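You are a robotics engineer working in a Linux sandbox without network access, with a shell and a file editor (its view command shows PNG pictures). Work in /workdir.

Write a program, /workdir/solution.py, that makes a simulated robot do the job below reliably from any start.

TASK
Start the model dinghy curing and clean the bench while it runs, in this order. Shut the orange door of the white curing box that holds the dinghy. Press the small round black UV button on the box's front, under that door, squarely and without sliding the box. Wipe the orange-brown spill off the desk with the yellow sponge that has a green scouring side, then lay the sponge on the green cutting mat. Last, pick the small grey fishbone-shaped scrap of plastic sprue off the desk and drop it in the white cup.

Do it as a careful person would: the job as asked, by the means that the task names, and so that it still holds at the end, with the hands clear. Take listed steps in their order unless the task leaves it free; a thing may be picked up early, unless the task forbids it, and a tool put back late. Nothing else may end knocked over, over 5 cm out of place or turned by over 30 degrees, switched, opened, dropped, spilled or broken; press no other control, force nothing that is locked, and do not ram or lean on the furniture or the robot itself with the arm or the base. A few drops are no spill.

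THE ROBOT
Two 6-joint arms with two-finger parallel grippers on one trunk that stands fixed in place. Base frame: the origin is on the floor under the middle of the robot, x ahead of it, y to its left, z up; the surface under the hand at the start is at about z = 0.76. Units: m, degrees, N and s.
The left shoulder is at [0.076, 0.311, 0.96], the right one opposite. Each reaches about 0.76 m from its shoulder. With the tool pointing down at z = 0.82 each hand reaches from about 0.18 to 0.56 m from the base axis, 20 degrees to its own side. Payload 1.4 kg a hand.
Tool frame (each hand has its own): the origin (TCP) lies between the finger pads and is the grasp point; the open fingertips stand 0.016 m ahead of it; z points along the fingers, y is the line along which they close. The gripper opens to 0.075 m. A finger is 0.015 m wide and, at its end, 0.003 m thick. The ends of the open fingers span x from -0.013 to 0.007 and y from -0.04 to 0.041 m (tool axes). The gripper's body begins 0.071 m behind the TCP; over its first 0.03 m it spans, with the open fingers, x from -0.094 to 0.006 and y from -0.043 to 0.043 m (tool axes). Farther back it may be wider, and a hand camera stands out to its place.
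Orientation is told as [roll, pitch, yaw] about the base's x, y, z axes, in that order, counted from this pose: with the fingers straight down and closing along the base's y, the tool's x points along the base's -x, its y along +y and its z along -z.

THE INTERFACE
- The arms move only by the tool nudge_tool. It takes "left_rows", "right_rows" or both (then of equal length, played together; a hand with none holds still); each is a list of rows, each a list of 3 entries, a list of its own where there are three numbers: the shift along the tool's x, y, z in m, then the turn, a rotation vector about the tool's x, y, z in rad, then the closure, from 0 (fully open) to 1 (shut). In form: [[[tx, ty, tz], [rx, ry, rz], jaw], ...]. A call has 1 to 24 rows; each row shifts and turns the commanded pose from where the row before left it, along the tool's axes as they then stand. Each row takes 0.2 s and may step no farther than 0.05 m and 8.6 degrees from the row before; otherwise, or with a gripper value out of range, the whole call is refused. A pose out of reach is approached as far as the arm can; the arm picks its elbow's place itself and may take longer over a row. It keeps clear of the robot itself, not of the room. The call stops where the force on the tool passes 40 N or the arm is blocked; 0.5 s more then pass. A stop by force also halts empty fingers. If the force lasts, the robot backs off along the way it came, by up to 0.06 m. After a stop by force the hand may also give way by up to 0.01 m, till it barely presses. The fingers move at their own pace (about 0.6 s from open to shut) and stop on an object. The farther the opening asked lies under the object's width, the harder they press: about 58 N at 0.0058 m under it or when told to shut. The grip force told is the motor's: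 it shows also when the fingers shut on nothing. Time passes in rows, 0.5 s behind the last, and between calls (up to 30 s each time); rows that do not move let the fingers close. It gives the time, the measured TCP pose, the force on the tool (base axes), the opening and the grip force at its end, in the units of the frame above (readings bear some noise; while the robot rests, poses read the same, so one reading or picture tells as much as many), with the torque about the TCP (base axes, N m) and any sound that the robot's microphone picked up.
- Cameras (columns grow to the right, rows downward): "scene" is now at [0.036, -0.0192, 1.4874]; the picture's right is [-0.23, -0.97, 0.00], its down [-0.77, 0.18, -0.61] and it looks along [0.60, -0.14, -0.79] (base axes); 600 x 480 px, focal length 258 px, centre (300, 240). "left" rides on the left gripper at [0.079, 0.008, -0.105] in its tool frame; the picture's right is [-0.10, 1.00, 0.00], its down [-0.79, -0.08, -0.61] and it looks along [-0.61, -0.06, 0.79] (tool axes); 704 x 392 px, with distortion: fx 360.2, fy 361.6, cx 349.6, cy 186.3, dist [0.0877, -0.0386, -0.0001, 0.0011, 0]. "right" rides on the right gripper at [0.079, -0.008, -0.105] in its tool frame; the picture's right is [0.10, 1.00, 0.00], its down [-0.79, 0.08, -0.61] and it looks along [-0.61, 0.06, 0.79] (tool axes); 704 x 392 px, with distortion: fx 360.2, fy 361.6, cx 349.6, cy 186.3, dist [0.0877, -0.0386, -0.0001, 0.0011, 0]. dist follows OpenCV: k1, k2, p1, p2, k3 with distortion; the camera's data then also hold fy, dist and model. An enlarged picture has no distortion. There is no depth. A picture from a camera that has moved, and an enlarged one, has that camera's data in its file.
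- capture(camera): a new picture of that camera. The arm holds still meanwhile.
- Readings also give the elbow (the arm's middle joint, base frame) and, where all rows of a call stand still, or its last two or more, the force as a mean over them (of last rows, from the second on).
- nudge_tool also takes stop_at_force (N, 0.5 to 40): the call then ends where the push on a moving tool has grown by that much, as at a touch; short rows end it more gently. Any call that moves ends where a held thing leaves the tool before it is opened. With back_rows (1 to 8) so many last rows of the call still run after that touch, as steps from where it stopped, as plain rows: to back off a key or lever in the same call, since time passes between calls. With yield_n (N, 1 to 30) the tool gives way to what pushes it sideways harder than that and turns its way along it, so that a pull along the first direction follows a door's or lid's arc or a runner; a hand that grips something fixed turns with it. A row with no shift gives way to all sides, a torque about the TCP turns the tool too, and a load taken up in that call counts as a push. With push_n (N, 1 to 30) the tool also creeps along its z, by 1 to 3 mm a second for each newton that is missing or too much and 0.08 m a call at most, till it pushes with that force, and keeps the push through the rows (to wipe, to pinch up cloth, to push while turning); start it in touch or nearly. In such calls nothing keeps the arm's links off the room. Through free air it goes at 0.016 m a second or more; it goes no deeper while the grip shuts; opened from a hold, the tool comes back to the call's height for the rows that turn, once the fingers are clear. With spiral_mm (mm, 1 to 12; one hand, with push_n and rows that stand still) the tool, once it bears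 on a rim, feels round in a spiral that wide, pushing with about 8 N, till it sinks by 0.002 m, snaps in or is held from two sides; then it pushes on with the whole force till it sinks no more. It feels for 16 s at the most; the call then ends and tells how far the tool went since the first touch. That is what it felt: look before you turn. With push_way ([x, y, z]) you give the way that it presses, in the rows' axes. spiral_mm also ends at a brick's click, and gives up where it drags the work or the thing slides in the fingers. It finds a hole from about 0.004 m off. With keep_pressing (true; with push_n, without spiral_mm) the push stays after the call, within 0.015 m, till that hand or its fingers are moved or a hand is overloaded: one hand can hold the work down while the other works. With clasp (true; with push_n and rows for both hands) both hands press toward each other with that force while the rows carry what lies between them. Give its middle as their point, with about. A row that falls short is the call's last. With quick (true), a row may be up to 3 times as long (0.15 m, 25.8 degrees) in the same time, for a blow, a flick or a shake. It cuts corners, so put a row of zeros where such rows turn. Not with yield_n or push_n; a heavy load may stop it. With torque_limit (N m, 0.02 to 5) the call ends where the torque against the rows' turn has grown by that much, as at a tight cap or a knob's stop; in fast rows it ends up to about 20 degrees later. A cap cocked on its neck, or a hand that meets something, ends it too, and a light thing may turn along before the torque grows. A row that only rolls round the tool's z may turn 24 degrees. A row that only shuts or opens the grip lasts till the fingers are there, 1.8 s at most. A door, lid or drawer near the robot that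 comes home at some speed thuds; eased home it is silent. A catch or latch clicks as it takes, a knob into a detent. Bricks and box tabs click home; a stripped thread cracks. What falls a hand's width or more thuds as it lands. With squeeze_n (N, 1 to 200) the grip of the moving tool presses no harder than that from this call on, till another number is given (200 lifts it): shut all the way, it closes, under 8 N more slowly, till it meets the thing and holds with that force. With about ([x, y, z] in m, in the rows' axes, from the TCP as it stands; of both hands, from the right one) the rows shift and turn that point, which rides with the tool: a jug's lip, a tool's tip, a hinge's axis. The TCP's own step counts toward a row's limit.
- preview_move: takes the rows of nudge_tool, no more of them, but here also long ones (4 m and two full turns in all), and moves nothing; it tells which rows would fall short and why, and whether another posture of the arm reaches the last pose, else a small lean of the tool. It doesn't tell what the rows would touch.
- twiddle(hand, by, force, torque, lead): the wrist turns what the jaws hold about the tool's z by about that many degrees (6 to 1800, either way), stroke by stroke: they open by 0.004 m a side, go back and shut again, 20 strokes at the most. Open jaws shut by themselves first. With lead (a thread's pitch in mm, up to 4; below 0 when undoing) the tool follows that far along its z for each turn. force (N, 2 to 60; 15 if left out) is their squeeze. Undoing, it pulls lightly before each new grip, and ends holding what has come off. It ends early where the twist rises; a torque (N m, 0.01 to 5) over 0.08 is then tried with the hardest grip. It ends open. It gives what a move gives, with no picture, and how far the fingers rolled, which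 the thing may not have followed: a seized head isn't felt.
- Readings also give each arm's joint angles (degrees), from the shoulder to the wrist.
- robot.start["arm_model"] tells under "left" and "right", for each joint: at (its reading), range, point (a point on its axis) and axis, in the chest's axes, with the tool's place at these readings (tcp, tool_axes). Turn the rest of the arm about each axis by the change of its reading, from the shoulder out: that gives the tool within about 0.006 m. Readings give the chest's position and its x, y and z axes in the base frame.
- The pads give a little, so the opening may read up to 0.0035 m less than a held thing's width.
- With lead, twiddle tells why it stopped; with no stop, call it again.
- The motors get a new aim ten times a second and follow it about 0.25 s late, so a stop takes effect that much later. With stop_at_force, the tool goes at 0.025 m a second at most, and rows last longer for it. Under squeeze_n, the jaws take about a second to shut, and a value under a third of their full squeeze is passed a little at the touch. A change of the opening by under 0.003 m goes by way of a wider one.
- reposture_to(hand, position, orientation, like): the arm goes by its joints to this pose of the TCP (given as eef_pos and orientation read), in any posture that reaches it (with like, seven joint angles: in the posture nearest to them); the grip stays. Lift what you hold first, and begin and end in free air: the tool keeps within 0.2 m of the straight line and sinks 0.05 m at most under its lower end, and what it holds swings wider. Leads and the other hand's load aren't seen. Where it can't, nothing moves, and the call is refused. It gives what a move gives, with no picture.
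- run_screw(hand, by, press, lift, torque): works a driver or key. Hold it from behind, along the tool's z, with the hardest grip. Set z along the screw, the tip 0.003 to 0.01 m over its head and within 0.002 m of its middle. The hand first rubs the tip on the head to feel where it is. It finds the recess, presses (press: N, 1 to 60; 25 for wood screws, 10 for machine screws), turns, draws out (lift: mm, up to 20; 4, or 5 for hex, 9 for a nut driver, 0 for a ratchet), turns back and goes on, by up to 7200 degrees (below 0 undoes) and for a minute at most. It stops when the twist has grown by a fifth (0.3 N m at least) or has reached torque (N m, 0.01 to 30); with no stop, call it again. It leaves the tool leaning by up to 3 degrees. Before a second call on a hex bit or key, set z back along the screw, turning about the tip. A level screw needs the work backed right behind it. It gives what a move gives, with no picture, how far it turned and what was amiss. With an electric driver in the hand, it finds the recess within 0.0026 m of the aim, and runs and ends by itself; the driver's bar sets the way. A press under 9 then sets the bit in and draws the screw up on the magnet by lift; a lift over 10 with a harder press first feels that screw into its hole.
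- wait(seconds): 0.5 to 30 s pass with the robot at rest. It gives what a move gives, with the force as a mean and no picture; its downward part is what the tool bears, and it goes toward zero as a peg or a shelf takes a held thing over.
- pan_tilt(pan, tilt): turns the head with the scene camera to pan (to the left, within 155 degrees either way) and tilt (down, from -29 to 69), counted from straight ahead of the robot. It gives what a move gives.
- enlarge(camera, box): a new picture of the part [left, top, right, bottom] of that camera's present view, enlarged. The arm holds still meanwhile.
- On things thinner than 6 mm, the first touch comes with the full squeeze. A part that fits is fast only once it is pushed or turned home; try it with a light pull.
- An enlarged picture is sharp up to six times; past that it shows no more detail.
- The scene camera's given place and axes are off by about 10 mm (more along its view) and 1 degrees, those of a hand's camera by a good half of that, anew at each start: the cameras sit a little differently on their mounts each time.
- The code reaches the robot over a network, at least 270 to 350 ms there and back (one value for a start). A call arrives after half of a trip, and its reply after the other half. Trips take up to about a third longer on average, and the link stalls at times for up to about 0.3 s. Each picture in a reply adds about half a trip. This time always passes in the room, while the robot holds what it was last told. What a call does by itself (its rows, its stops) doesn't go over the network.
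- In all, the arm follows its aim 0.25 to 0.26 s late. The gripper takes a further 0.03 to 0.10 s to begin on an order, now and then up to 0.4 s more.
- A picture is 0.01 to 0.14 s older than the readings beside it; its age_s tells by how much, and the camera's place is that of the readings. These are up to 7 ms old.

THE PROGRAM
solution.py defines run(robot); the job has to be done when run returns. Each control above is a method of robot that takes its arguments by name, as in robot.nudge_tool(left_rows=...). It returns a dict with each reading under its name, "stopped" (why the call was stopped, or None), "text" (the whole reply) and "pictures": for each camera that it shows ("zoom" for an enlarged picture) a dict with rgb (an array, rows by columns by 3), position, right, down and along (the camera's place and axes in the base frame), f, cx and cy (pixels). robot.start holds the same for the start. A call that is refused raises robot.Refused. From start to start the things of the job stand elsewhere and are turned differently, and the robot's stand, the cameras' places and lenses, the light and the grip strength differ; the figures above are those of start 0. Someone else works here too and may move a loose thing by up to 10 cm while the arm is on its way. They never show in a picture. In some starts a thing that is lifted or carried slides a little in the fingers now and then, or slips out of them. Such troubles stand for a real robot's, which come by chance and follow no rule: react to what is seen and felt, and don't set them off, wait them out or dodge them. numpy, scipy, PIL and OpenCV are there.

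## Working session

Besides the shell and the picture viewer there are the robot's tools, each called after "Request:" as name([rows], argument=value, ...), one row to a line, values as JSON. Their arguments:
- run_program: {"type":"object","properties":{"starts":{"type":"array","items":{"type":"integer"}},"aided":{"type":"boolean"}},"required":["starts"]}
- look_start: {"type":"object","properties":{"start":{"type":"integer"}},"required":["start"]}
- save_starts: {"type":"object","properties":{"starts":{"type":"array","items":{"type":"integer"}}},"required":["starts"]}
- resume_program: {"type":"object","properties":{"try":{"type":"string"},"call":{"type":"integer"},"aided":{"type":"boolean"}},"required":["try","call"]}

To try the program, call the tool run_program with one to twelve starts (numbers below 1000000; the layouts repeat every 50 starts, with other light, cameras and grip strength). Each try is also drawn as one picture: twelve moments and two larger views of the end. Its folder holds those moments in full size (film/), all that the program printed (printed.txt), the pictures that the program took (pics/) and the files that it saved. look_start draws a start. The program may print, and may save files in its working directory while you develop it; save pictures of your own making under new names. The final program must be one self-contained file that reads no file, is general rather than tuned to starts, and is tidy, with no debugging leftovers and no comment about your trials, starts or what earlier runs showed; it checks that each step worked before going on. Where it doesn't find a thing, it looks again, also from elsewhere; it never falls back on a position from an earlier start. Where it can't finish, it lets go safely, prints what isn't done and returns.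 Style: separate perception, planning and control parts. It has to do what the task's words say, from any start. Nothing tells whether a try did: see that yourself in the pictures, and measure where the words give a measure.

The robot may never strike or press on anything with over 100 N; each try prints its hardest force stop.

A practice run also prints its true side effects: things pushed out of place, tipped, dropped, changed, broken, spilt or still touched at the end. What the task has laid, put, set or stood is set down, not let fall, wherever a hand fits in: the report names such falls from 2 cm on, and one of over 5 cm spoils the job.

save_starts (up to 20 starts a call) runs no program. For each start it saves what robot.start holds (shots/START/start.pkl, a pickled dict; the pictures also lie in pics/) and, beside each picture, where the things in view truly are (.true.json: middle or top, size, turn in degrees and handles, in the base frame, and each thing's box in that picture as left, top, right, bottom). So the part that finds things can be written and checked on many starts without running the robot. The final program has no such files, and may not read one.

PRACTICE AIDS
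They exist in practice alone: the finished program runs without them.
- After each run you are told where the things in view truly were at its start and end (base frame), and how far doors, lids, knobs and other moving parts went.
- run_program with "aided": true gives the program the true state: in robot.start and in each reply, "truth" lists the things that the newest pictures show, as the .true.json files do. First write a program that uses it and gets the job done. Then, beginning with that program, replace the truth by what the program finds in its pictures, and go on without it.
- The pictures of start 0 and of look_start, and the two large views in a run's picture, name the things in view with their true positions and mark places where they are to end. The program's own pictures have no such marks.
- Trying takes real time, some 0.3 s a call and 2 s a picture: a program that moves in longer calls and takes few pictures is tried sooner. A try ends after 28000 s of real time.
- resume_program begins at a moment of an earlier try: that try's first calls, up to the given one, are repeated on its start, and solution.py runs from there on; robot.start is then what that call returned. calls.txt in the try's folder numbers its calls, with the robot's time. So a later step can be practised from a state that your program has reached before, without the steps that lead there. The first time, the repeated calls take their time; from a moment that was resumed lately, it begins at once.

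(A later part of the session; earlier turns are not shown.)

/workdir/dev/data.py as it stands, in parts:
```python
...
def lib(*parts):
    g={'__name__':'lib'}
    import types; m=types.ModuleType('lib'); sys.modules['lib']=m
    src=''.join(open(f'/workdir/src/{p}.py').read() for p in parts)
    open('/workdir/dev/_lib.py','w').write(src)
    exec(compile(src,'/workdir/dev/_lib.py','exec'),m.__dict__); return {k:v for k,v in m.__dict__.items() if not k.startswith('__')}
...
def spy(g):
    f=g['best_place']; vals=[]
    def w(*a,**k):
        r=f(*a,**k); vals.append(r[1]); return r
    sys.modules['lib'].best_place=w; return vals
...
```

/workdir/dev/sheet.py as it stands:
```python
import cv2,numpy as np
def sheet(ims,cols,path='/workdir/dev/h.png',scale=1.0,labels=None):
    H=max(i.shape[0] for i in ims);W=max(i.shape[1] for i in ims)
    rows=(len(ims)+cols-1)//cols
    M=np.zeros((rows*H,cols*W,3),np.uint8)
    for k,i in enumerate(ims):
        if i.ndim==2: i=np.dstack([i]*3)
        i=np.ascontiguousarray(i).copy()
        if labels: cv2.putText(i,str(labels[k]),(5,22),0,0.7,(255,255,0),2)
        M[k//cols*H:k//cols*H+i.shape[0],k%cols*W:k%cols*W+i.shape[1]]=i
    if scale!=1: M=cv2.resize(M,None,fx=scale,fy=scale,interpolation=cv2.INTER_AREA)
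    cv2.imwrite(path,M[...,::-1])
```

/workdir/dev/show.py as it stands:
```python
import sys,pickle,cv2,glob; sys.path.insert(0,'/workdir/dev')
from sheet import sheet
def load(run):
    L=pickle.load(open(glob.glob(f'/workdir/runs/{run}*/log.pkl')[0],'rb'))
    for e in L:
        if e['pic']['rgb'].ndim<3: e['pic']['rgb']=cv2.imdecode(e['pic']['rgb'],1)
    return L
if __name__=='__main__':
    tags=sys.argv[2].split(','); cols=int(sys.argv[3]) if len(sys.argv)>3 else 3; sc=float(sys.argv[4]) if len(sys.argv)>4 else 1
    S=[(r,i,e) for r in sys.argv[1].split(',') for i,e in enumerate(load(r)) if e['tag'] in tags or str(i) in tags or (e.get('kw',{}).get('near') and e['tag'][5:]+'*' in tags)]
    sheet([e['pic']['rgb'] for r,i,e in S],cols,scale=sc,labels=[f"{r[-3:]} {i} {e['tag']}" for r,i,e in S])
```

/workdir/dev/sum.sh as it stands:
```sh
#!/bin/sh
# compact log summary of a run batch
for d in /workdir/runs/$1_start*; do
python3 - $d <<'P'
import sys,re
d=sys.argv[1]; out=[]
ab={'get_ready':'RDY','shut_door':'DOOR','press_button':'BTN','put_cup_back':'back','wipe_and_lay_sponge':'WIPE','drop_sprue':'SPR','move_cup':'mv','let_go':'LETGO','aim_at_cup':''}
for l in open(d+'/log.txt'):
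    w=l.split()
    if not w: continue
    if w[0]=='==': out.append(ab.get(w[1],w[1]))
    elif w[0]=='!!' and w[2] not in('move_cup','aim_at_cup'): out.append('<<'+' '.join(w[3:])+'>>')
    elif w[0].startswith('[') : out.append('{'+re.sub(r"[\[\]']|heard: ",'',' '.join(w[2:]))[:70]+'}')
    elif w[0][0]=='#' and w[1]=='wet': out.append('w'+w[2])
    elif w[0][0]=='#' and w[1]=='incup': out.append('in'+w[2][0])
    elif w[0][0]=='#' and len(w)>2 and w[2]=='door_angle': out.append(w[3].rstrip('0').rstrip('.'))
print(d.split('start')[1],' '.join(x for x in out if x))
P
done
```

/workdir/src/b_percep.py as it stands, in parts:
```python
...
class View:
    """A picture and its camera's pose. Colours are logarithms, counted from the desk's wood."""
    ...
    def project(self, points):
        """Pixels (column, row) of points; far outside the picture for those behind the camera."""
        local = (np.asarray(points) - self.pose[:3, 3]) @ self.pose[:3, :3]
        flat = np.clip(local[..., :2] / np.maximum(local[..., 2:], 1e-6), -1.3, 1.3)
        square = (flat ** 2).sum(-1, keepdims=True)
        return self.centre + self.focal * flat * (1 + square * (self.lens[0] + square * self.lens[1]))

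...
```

Request:
run_program(starts=[70,71,72,73,74,75,76,77])

```text
start 70: the program ran to its end; ended at 289 s after 149 calls; force stops 0; side effects: none; picture: runs/018_start70/film.png
truly, at the start (base frame, m): curing box door middle [0.566, 0.204, 0.881], turned to 50.0 degrees (shut 0.0, open 110.0); sponge middle [0.374, -0.019, 0.776]; work mat top [0.45, -0.23, 0.763], turned -90.0 degrees; scrap sprue middle [0.32, 0.266, 0.762], turned -177.0 degrees; mixing cup middle [0.58, 0.004, 0.79], turned 0.0 degrees; work mat middle [0.45, -0.23, 0.761], turned -90.0 degrees
truly, at the end (base frame, m): curing box door middle [0.646, 0.166, 0.881], turned to 0.0 degrees (shut 0.0, open 110.0); curing box start button middle [0.648, 0.105, 0.787], slid to -0.0 (shut 0.0, open 0.002); sponge middle [0.416, -0.152, 0.779]; work mat top [0.45, -0.23, 0.763], turned -90.0 degrees; scrap sprue middle [0.585, -0.003, 0.788], turned 156.0 degrees; mixing cup middle [0.583, -0.002, 0.79], turned 1.0 degrees; work mat middle [0.45, -0.23, 0.761], turned -90.0 degrees
truly, parts that move: curing box door turns from 0 (shut) to 110 (open) degrees: 50 at the start, -0 to 50 on the way, 0 at the end; curing box start button slides from 0 (shut) to 2 (open) mm: -0 at the start, -0 to 1.5 on the way, -0 at the end; parts scale tare button slides from 0 (shut) to 2 (open) mm: -0 at the start, -0 to -0 on the way, -0 at the end; charger start button slides from 0 (shut) to 2 (open) mm: -0 at the start, -0 to -0 on the way, -0 at the end
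All done.

start 71: the program ran to its end; ended at 720 s after 356 calls; force stops 0; side effects: none; picture: runs/018_start71/film.png
truly, at the start (base frame, m): curing box door middle [0.616, 0.204, 0.881], turned to 50.0 degrees (shut 0.0, open 110.0); sponge middle [0.426, -0.007, 0.776]; scrap sprue middle [0.564, 0.21, 0.762], turned -25.0 degrees; mixing cup middle [0.614, 0.048, 0.79], turned 117.0 degrees; work mat middle [0.5, -0.23, 0.761], turned -90.0 degrees
truly, at the end (base frame, m): curing box door middle [0.616, 0.204, 0.881], turned to 50.0 degrees (shut 0.0, open 110.0); curing box start button middle [0.698, 0.105, 0.787], slid to -0.0 (shut 0.0, open 0.002); sponge middle [0.464, -0.152, 0.779]; work mat top [0.5, -0.23, 0.763], turned -90.0 degrees; scrap sprue middle [0.564, 0.21, 0.762], turned -25.0 degrees; mixing cup middle [0.618, 0.045, 0.79], turned 112.0 degrees
truly, parts that move: curing box door turns from 0 (shut) to 110 (open) degrees: 50 at the start, 50 to 50 on the way, 50 at the end; curing box start button slides from 0 (shut) to 2 (open) mm: -0 at the start, -0 to -0 on the way, -0 at the end; parts scale tare button slides from 0 (shut) to 2 (open) mm: -0 at the start, -0 to -0 on the way, -0 at the end; charger start button slides from 0 (shut) to 2 (open) mm: -0 at the start, -0 to -0 on the way, -0 at the end
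Trouble: the cup is not where it was
Trouble: the cup is not where it was
Trouble: the cup is not where it was
Trouble: the cup is not where it was
Trouble: the cup is not where it was
Trouble: the cup is not where it was
Trouble: the cup is not where it was
Trouble: the cup is not where it was
Trouble: the cup is not where it was
Trouble: the cup is not where it was
Trouble: the cup is not where it was
Trouble: the cup is not where it was
Trouble: the cup is not where it was
Trouble: the cup is not where it was
Trouble: the cup is not where it was
Trouble: the cup is not where it was
Not done: shut the door; press the UV button; drop the sprue in the cup

start 72: the program ran to its end; ended at 221 s after 117 calls; force stops 0; side effects: none; picture: runs/018_start72/film.png
truly, at the start (base frame, m): curing box door middle [0.516, 0.204, 0.881], turned to 50.0 degrees (shut 0.0, open 110.0); sponge middle [0.242, -0.036, 0.776]; work mat top [0.4, -0.23, 0.763], turned -90.0 degrees; scrap sprue middle [0.265, 0.238, 0.762], turned -145.0 degrees; mixing cup middle [0.573, -0.035, 0.79], turned 68.0 degrees; work mat middle [0.4, -0.23, 0.761], turned -90.0 degrees
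truly, at the end (base frame, m): curing box door middle [0.596, 0.166, 0.881], turned to 0.0 degrees (shut 0.0, open 110.0); curing box start button middle [0.598, 0.105, 0.787], slid to -0.0 (shut 0.0, open 0.002); sponge middle [0.368, -0.153, 0.779]; work mat top [0.4, -0.23, 0.763], turned -90.0 degrees; scrap sprue middle [0.573, -0.033, 0.788], turned -77.0 degrees; mixing cup middle [0.573, -0.035, 0.79], turned 68.0 degrees; spare rudder middle [0.35, -0.83, 0.762], turned -90.0 degrees; work mat middle [0.4, -0.23, 0.761], turned -90.0 degrees
truly, parts that move: curing box door turns from 0 (shut) to 110 (open) degrees: 50 at the start, -0 to 50 on the way, 0 at the end; curing box start button slides from 0 (shut) to 2 (open) mm: -0 at the start, -0 to 1.5 on the way, -0 at the end; parts scale tare button slides from 0 (shut) to 2 (open) mm: -0 at the start, -0 to -0 on the way, -0 at the end; charger start button slides from 0 (shut) to 2 (open) mm: -0 at the start, -0 to -0 on the way, -0 at the end
All done.

start 73: the program ran to its end; ended at 224 s after 118 calls; force stops 0; side effects: none; picture: runs/018_start73/film.png
truly, at the start (base frame, m): curing box door middle [0.566, 0.254, 0.881], turned to 50.0 degrees (shut 0.0, open 110.0); sponge middle [0.3, 0.039, 0.776]; work mat top [0.45, -0.18, 0.763], turned -90.0 degrees; scrap sprue middle [0.494, 0.297, 0.762], turned 136.0 degrees; mixing cup middle [0.62, 0.024, 0.79], turned -63.0 degrees; work mat middle [0.45, -0.18, 0.761], turned -90.0 degrees
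truly, at the end (base frame, m): curing box door middle [0.646, 0.216, 0.881], turned to 0.0 degrees (shut 0.0, open 110.0); curing box start button middle [0.648, 0.155, 0.787], slid to -0.0 (shut 0.0, open 0.002); sponge middle [0.413, -0.105, 0.779]; work mat top [0.45, -0.18, 0.763], turned -90.0 degrees; scrap sprue middle [0.623, 0.025, 0.788], turned -154.0 degrees; mixing cup middle [0.621, 0.024, 0.79], turned -62.0 degrees; spare rudder middle [0.4, -0.78, 0.762], turned -90.0 degrees
truly, parts that move: curing box door turns from 0 (shut) to 110 (open) degrees: 50 at the start, -0 to 50 on the way, 0 at the end; curing box start button slides from 0 (shut) to 2 (open) mm: -0 at the start, -0 to 1.5 on the way, -0 at the end; parts scale tare button slides from 0 (shut) to 2 (open) mm: -0 at the start, -0 to -0 on the way, -0 at the end; charger start button slides from 0 (shut) to 2 (open) mm: -0 at the start, -0 to -0 on the way, -0 at the end
All done.

start 74: the program ran to its end; ended at 224 s after 123 calls; force stops 0; side effects: none; picture: runs/018_start74/film.png
truly, at the start (base frame, m): curing box door middle [0.616, 0.254, 0.881], turned to 50.0 degrees (shut 0.0, open 110.0); sponge middle [0.384, 0.039, 0.776]; scrap sprue middle [0.441, 0.319, 0.762], turned -80.0 degrees; mixing cup middle [0.688, -0.016, 0.79], turned -61.0 degrees; work mat middle [0.5, -0.18, 0.761], turned -90.0 degrees
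truly, at the end (base frame, m): curing box door middle [0.696, 0.216, 0.881], turned to 0.0 degrees (shut 0.0, open 110.0); curing box start button middle [0.698, 0.155, 0.787], slid to -0.0 (shut 0.0, open 0.002); sponge middle [0.47, -0.098, 0.779]; work mat top [0.5, -0.18, 0.763], turned -90.0 degrees; scrap sprue middle [0.691, -0.015, 0.788], turned 51.0 degrees; mixing cup middle [0.689, -0.016, 0.79], turned -61.0 degrees; spare rudder middle [0.45, -0.78, 0.762], turned -90.0 degrees
truly, parts that move: curing box door turns from 0 (shut) to 110 (open) degrees: 50 at the start, -0 to 50 on the way, 0 at the end; curing box start button slides from 0 (shut) to 2 (open) mm: -0 at the start, -0 to 0.9 on the way, -0 at the end; parts scale tare button slides from 0 (shut) to 2 (open) mm: -0 at the start, -0 to -0 on the way, -0 at the end; charger start button slides from 0 (shut) to 2 (open) mm: -0 at the start, -0 to -0 on the way, -0 at the end
Trouble: the sprue is not where it was
All done.

start 75: the program ran to its end; ended at 454 s after 217 calls; force stops 0; side effects: none; picture: runs/018_start75/film.png
truly, at the start (base frame, m): curing box door middle [0.616, 0.204, 0.881], turned to 50.0 degrees (shut 0.0, open 110.0); sponge middle [0.365, 0.005, 0.776]; work mat top [0.5, -0.23, 0.763], turned -90.0 degrees; scrap sprue middle [0.526, 0.243, 0.762], turned 82.0 degrees; mixing cup middle [0.642, 0.1, 0.79], turned -75.0 degrees; work mat middle [0.5, -0.23, 0.761], turned -90.0 degrees
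truly, at the end (base frame, m): curing box door middle [0.616, 0.204, 0.881], turned to 50.0 degrees (shut 0.0, open 110.0); curing box start button middle [0.698, 0.105, 0.787], slid to -0.0 (shut 0.0, open 0.002); sponge middle [0.465, -0.147, 0.779]; work mat top [0.5, -0.23, 0.763], turned -90.0 degrees; scrap sprue middle [0.644, 0.102, 0.788], turned 34.0 degrees; mixing cup middle [0.642, 0.1, 0.79], turned -75.0 degrees
truly, parts that move: curing box door turns from 0 (shut) to 110 (open) degrees: 50 at the start, 50 to 50 on the way, 50 at the end; curing box start button slides from 0 (shut) to 2 (open) mm: -0 at the start, -0 to -0 on the way, -0 at the end; parts scale tare button slides from 0 (shut) to 2 (open) mm: -0 at the start, -0 to -0 on the way, -0 at the end; charger start button slides from 0 (shut) to 2 (open) mm: -0 at the start, -0 to -0 on the way, -0 at the end
Trouble: the cup is not where it was
Trouble: the cup is not where it was
Trouble: the cup is not where it was
Trouble: the cup is not where it was
Trouble: the cup is not where it was
Trouble: the cup is not where it was
Trouble: the cup is not where it was
Trouble: the cup is not where it was
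Trouble: the cup is not where it was
Trouble: the cup is not where it was
Trouble: the cup is not where it was
Trouble: the cup is not where it was
Trouble: the cup is not where it was
Trouble: the cup is not where it was
Trouble: the cup is not where it was
Trouble: the cup is not where it was
Not done: shut the door; press the UV button

start 76: the program ran to its end; ended at 542 s after 252 calls; force stops 0; side effects: none; picture: runs/018_start76/film.png
truly, at the start (base frame, m): curing box door middle [0.516, 0.154, 0.881], turned to 50.0 degrees (shut 0.0, open 110.0); sponge middle [0.255, -0.05, 0.776]; work mat top [0.4, -0.28, 0.763], turned -90.0 degrees; scrap sprue middle [0.384, 0.167, 0.762], turned 81.0 degrees; mixing cup middle [0.489, 0.042, 0.79], turned 118.0 degrees; work mat middle [0.4, -0.28, 0.761], turned -90.0 degrees
truly, at the end (base frame, m): curing box door middle [0.516, 0.154, 0.881], turned to 50.0 degrees (shut 0.0, open 110.0); curing box start button middle [0.598, 0.055, 0.787], slid to -0.0 (shut 0.0, open 0.002); sponge middle [0.403, -0.278, 0.779]; work mat top [0.4, -0.28, 0.763], turned -90.0 degrees; scrap sprue middle [0.492, 0.044, 0.788], turned 54.0 degrees; mixing cup middle [0.49, 0.042, 0.79], turned 117.0 degrees; work mat middle [0.4, -0.28, 0.761], turned -90.0 degrees
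truly, parts that move: curing box door turns from 0 (shut) to 110 (open) degrees: 50 at the start, 50 to 50 on the way, 50 at the end; curing box start button slides from 0 (shut) to 2 (open) mm: -0 at the start, -0 to -0 on the way, -0 at the end; parts scale tare button slides from 0 (shut) to 2 (open) mm: -0 at the start, -0 to -0 on the way, -0 at the end; charger start button slides from 0 (shut) to 2 (open) mm: -0 at the start, -0 to -0 on the way, -0 at the end
Trouble: the cup is not where it was
Trouble: the cup is not where it was
Trouble: the cup is not where it was
Trouble: the cup is not where it was
Trouble: the cup is not where it was
Trouble: the cup is not where it was
Trouble: the cup is not where it was
Trouble: the cup is not where it was
Trouble: the cup is not where it was
Trouble: the cup is not where it was
Trouble: the cup is not where it was
Trouble: the cup is not where it was
Trouble: the cup is not where it was
Trouble: the cup is not where it was
Trouble: the cup is not where it was
Trouble: the cup is not where it was
Trouble: the right arm was stopped: out of reach
Not done: shut the door; press the UV button

start 77: the program ran to its end; ended at 387 s after 193 calls; force stops 0; side effects: sponge was laid on the spill, not wiped over it; picture: runs/018_start77/film.png
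truly, at the start (base frame, m): curing box door middle [0.566, 0.154, 0.881], turned to 50.0 degrees (shut 0.0, open 110.0); curing box start button middle [0.648, 0.055, 0.787], slid to -0.0 (shut 0.0, open 0.002); sponge middle [0.286, -0.048, 0.776]; work mat top [0.45, -0.28, 0.763], turned -90.0 degrees; scrap sprue middle [0.471, 0.214, 0.762], turned 150.0 degrees; mixing cup middle [0.463, 0.046, 0.79], turned 50.0 degrees; work mat middle [0.45, -0.28, 0.761], turned -90.0 degrees
truly, at the end (base frame, m): curing box door middle [0.646, 0.116, 0.881], turned to 0.0 degrees (shut 0.0, open 110.0); curing box start button middle [0.648, 0.055, 0.787], slid to -0.0 (shut 0.0, open 0.002); sponge middle [0.286, -0.048, 0.776]; work mat top [0.45, -0.28, 0.763], turned -90.0 degrees; scrap sprue middle [0.466, 0.043, 0.788], turned 157.0 degrees; mixing cup middle [0.464, 0.045, 0.79], turned 50.0 degrees; work mat middle [0.45, -0.28, 0.761], turned -90.0 degrees
truly, parts that move: curing box door turns from 0 (shut) to 110 (open) degrees: 50 at the start, -0 to 50 on the way, 0 at the end; curing box start button slides from 0 (shut) to 2 (open) mm: -0 at the start, -0 to 1.4 on the way, -0 at the end; parts scale tare button slides from 0 (shut) to 2 (open) mm: -0 at the start, -0 to -0 on the way, -0 at the end; charger start button slides from 0 (shut) to 2 (open) mm: -0 at the start, -0 to -0 on the way, -0 at the end
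Trouble: the sponge is not where it was
Trouble: the sponge is not where it was
Trouble: the sponge is not where it was
Trouble: the sponge is not where it was
Trouble: the sponge is not where it was
Trouble: the sponge is not where it was
Trouble: the sponge is not where it was
Trouble: the sponge is not where it was
Not done: wipe the spill and lay the sponge on the mat
```

```bash
cd /workdir; dev/sum.sh 018
```

```text
70 RDY 49.75 w549 DOOR 49.75 mv DOOR 49.75 13 2.75 0.25 DOOR 0.25 BTN {click} BTN back mv back WIPE w0 WIPE w0 SPR SPR inT back
71 RDY 49.75 w599 DOOR 49.75 mv <<the cup is not where it was>> LETGO DOOR 49.75 mv <<the cup is not where it was>> LETGO DOOR 49.75 mv <<the cup is not where it was>> LETGO DOOR 49.75 mv <<the cup is not where it was>> LETGO DOOR 49.75 mv <<the cup is not where it was>> LETGO DOOR 49.75 mv <<the cup is not where it was>> LETGO DOOR 49.75 mv <<the cup is not where it was>> LETGO DOOR 49.75 mv <<the cup is not where it was>> LETGO BTN mv <<the cup is not where it was>> LETGO BTN mv <<the cup is not where it was>> LETGO BTN mv <<the cup is not where it was>> LETGO BTN mv <<the cup is not where it was>> LETGO BTN mv <<the cup is not where it was>> LETGO BTN mv <<the cup is not where it was>> LETGO BTN mv <<the cup is not where it was>> LETGO BTN mv <<the cup is not where it was>> LETGO back WIPE w0 WIPE w0 SPR mv SPR mv SPR mv SPR mv SPR mv SPR mv SPR mv SPR mv back mv back
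72 RDY 49.75 w544 DOOR 49.75 11.75 3 {thud} 0.5 0.5 DOOR 0.25 BTN {click} BTN back WIPE w0 WIPE w0 SPR SPR inT back
73 RDY 50 w582 DOOR 50 11.75 2.75 {thud} 1 0.75 DOOR 0.25 BTN {click} BTN back WIPE w0 WIPE w0 SPR SPR inT back
74 RDY 50 w597 DOOR 50 11.75 2.75 0.5 0.5 DOOR 0.5 BTN {click} BTN back WIPE w0 WIPE w0 SPR <<the sprue is not where it was>> LETGO SPR SPR inT back
75 RDY 50 w603 DOOR 50 mv <<the cup is not where it was>> LETGO DOOR 50 mv <<the cup is not where it was>> LETGO DOOR 50 mv <<the cup is not where it was>> LETGO DOOR 50 mv <<the cup is not where it was>> LETGO DOOR 50 mv <<the cup is not where it was>> LETGO DOOR 50 mv <<the cup is not where it was>> LETGO DOOR 50 mv <<the cup is not where it was>> LETGO DOOR 50 mv <<the cup is not where it was>> LETGO BTN mv <<the cup is not where it was>> LETGO BTN mv <<the cup is not where it was>> LETGO BTN mv <<the cup is not where it was>> LETGO BTN mv <<the cup is not where it was>> LETGO BTN mv <<the cup is not where it was>> LETGO BTN mv <<the cup is not where it was>> LETGO BTN mv <<the cup is not where it was>> LETGO BTN mv <<the cup is not where it was>> LETGO back WIPE w0 WIPE w0 SPR SPR inT back
76 RDY 50.25 w582 DOOR 50.25 mv <<the cup is not where it was>> LETGO DOOR 50.25 mv <<the cup is not where it was>> LETGO DOOR 50.25 mv <<the cup is not where it was>> LETGO DOOR 50.25 mv <<the cup is not where it was>> LETGO DOOR 50.25 mv <<the cup is not where it was>> LETGO DOOR 50.25 mv <<the cup is not where it was>> LETGO DOOR 50.25 mv <<the cup is not where it was>> LETGO DOOR 50.25 mv <<the cup is not where it was>> LETGO BTN mv <<the cup is not where it was>> LETGO BTN mv <<the cup is not where it was>> LETGO BTN mv <<the cup is not where it was>> LETGO BTN mv <<the cup is not where it was>> LETGO BTN mv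 <<the cup is not where it was>> LETGO BTN mv <<the cup is not where it was>> LETGO BTN mv <<the cup is not where it was>> LETGO BTN mv <<the cup is not where it was>> LETGO back WIPE {"right hand out of reach, approached as far as the arm can: row 17 (ro} <<the right arm was stopped: out of reach>> LETGO WIPE w8 WIPE w1 SPR SPR inT back
77 RDY 50 w586 DOOR 50 mv DOOR 50 10.25 3.5 0.75 0.75 DOOR 0.75 BTN {click} BTN back mv back WIPE <<the sponge is not where it was>> LETGO WIPE <<the sponge is not where it was>> LETGO WIPE <<the sponge is not where it was>> LETGO WIPE <<the sponge is not where it was>> LETGO WIPE <<the sponge is not where it was>> LETGO WIPE <<the sponge is not where it was>> LETGO WIPE <<the sponge is not where it was>> LETGO WIPE <<the sponge is not where it was>> LETGO SPR SPR inT back
```

```bash
cd /workdir; cat > dev/q7.py <<'E'
import sys; sys.path.insert(0,'/workdir/dev')
from data import *
from show import load
g=lib('a_head','b_percep','c_plan'); globals().update(g); vals=spy(g)
ims=[];lab=[]
for r in sys.argv[1].split(','):
    n=0
    for i,e in enumerate(load(r)):
        if e.get('kw',{}).get('near') and e['result'] is None and n<int(sys.argv[2]):
            n+=1; v=View(e['pic'],e['pose']); vals.append(-9); p=globals()[e['tag']](v,*e['args'],**e['kw'])
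            im=v.rgb.copy(); cv2.circle(im,tuple(v.project(e['args'][0]).astype(int).tolist()),3,(255,0,0),-1)
            ims.append(im); lab.append('%s %d %s %.2f'%(r[-2:],i,e['tag'][5:],vals[-1]))
sheet(ims,3,scale=0.8,labels=lab)
E
python3 dev/q7.py 018_start71,018_start75,018_start76,018_start77,018_start74 1; grep -h -E "\* " runs/018_start7[0-7]/log.txt | awk '{print $3,$NF}' | grep -v None | sort | awk '{a[$1]=a[$1]" "$2} END{for(k in a)print k,a[k]}' | cut -c1-400
```

```text
sprue*  0.01 0.09 0.09 0.09 0.09 0.09 0.10 0.10 0.10 0.10 0.11 0.11 0.11 0.12 0.12 0.12
sponge*  -inf -inf -inf -inf -inf -inf -inf -inf 0.83 0.85 0.88 0.90 0.90 0.91 0.95 0.96 0.97 0.97 0.97 0.97 0.97 0.97 0.98 0.99
cup*  0.25 0.25 0.26 0.26 0.27 0.27 0.27 0.27 0.27 0.28 0.28 0.28 0.28 0.28 0.28 0.29 0.29 0.29 0.30 0.31 0.31 0.31 0.32 0.33 0.33 0.33 0.33 0.33 0.34 0.35 0.36 0.36 0.36 0.36 0.36 0.37 0.37 0.38 0.38 0.38 0.38 0.39 0.39 0.39 0.39 0.40 0.40 0.40 0.40 0.41 0.41 0.41 0.42 0.42 0.42 0.43 0.43 0.43 0.45 0.50 0.51 0.51 0.58 0.60 0.62 0.63 0.63 0.65 0.65 0.65 0.66 0.66 0.67 0.68 0.68 0.69 0.69 0.69 0.70
```

View /workdir/dev/h.png

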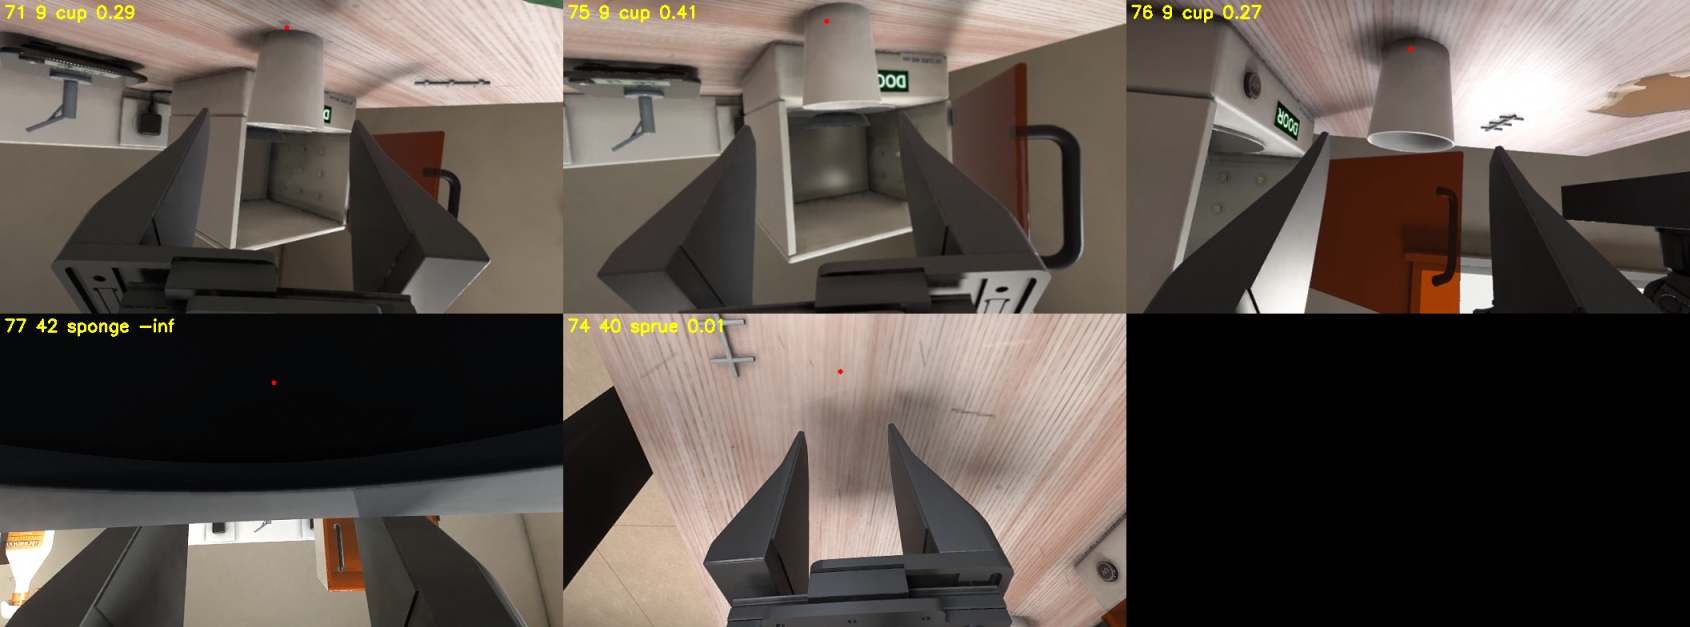

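```bash
cd /workdir; ls; ls dev src runs; wc -l src/*; cat src/a_head.py
```

```text
dev
pics
runs
shots
solution.py
src
src_bak1
start0
dev:
_lib.py
a2.py
a3.py
a4.py
a5.py
a6.py
a7.py
arms.pkl
base0.py
base1.py
build.sh
cal.pkl
cal2.pkl
data.py
e2.py
e3.py
e4.py
e5.py
e6.py
e7.py
e8.py
e9.py
full.py
h.png
h2.png
harness.py
heads.pkl
k1.py
kin0.py
lay.py
m0.png
m1.png
m2.png
m3.png
matfit.py
p1.py
p10.py
p11.py
p12.py
p13.py
p2.py
p3.py
p4.py
p5.py
p6.py
p7.py
p8.py
p9.py
q1.py
q2.py
q3.py
q4.py
q5.py
q6.py
q7.py
sheet.py
show.py
sum.sh
tab.py
tips.py
xlog.py

runs:
002_start1
004_start25
005_start3
006_start11
006_start4
006_start6
006_start8
007_start37
008_start37
009_start50
009_start52
009_start53
009_start57
010_start51
010_start54
010_start55
010_start56
010_start58
010_start59
010_start60
010_start61
010_start62
010_start63
010_start64
010_start65
011_start67
012_start66
012_start68
013_start66
013_start69
014_start66
014_start68
014_start69
015_start68
016_start68
017_start68
018_start70
018_start71
018_start72
018_start73
018_start74
018_start75
018_start76
018_start77

src:
a_head.py
b_percep.py
c_plan.py
d_ctrl.py
e_job.py
  110 src/a_head.py
  423 src/b_percep.py
  511 src/c_plan.py
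  170 src/d_ctrl.py
  434 src/e_job.py
 1648 total
"""Start the curing box and clean the bench.

The head camera maps the desk, each arm is calibrated on the cutting mat, and
every grasp or press is aimed once more through the camera of its own hand.

Parts: geometry, perception, planning, control, and the job that uses them.
Units are metres, degrees and newtons. Poses are 4 x 4 matrices in the base frame.
"""
import copy
import itertools
from dataclasses import dataclass, field

import cv2
import numpy as np
from scipy.optimize import least_squares
from scipy.spatial.transform import Rotation

# =============================================================================
# Geometry
# =============================================================================

UP = np.array([0.0, 0.0, 1.0])
DESK_Z = 0.76

# Sizes of the things. Each has its own frame on the desk, with z up.
MAT_SIZE = np.array([0.22, 0.30, 0.003])
SPONGE_SIZE, SCOURER_THICKNESS = np.array([0.092, 0.062, 0.032]), 0.006
SPRUE_LENGTH, RIB_SPACING = 0.06, 0.021
CUP_RADIUS, CUP_FOOT_RADIUS, CUP_HEIGHT = 0.028, 0.0225, 0.06
# The box's frame is under the middle of its front, with x pointing into it.
BOX_SIZE = np.array([0.18, 0.20, 0.19])
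BUTTON, BUTTON_RADIUS, RING_RADIUS = np.array([-0.004, -0.065, 0.027]), 0.0088, 0.00725
DISPLAY, DISPLAY_HALF = np.array([0.0, 0.01, 0.031]), np.array([0.0295, 0.0105])
HINGE = np.array([-0.003, 0.101, 0.0])
DOOR_WIDTH, DOOR_BOTTOM = 0.20, 0.052
SPILL_GRID = 0.003

# Between the ends of the fingers, in the tool frame: their foremost point, and the middle of their width.
FINGERTIP, PAD_END = np.array([0.004, 0.0, 0.016]), np.array([0.0, 0.0, 0.016])
FULL_OPENING = 0.075
TOOL_DOWN = np.diag([-1.0, 1.0, -1.0])


class Trouble(Exception):
    """A try at a step of the job went wrong."""


class NotFound(Trouble):
    """A thing was not seen from anywhere."""


def rotation(axes, angles):
    return Rotation.from_euler(axes, angles, degrees=True).as_matrix()


def rigid(turn, place):
    """Poses from rotation matrices and positions (both may be stacked)."""
    turn, place = np.asarray(turn), np.asarray(place)
    pose = np.zeros(np.broadcast_shapes(turn.shape[:-2], place.shape[:-1]) + (4, 4))
    pose[..., :3, :3], pose[..., :3, 3], pose[..., 3, 3] = turn, place, 1.0
    return pose


def on_desk(x, y, yaw=0.0, z=DESK_Z):
    return rigid(rotation("z", yaw), [x, y, z])


def apply(pose, points):
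    return np.asarray(points) @ pose[:3, :3].T + pose[:3, 3]


def shifted(pose, shift):
    return rigid(pose[..., :3, :3], pose[..., :3, 3] + shift)


def yaw_of(pose):
    return np.degrees(np.arctan2(pose[1, 0], pose[0, 0]))


def direction(heading):
    return np.array([np.cos(np.radians(heading)), np.sin(np.radians(heading)), 0.0])


def apart(first, second):
    """Distance along the desk between two poses."""
    return np.linalg.norm(first[:2, 3] - second[:2, 3])


def tool_pose(point, heading, tilt, roll=0.0, tool_point=(0.0, 0.0, 0.0)):
    """Pose with tool_point at point, the fingers leaning by tilt from straight down toward heading."""
    angles = np.stack(np.broadcast_arrays(heading, np.negative(tilt), roll), -1)
    turn = rotation("ZYZ", angles.reshape(-1, 3)).reshape(angles.shape + (3,)) @ TOOL_DOWN
    return rigid(turn, point - turn @ np.asarray(tool_point))


def between(start, end, step=0.02, turn_step=4.0):
    """Poses along the straight way from start (left out) to end."""
    turn = Rotation.from_matrix(start[:3, :3].T @ end[:3, :3]).as_rotvec(degrees=True)
    shift = end[:3, 3] - start[:3, 3]
    count = int(np.ceil(max(np.linalg.norm(shift) / step, np.linalg.norm(turn) / turn_step, 1.0)))
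    part = np.arange(1, count + 1)[:, None] / count
    return rigid(start[:3, :3] @ Rotation.from_rotvec(part * turn, degrees=True).as_matrix(),
                 start[:3, 3] + part * shift)


def door_pose(box, angle):
    """Frame at the hinge: the door runs along -y and its outer face looks along -x."""
    return box @ rigid(rotation("z", -angle), HINGE)
```

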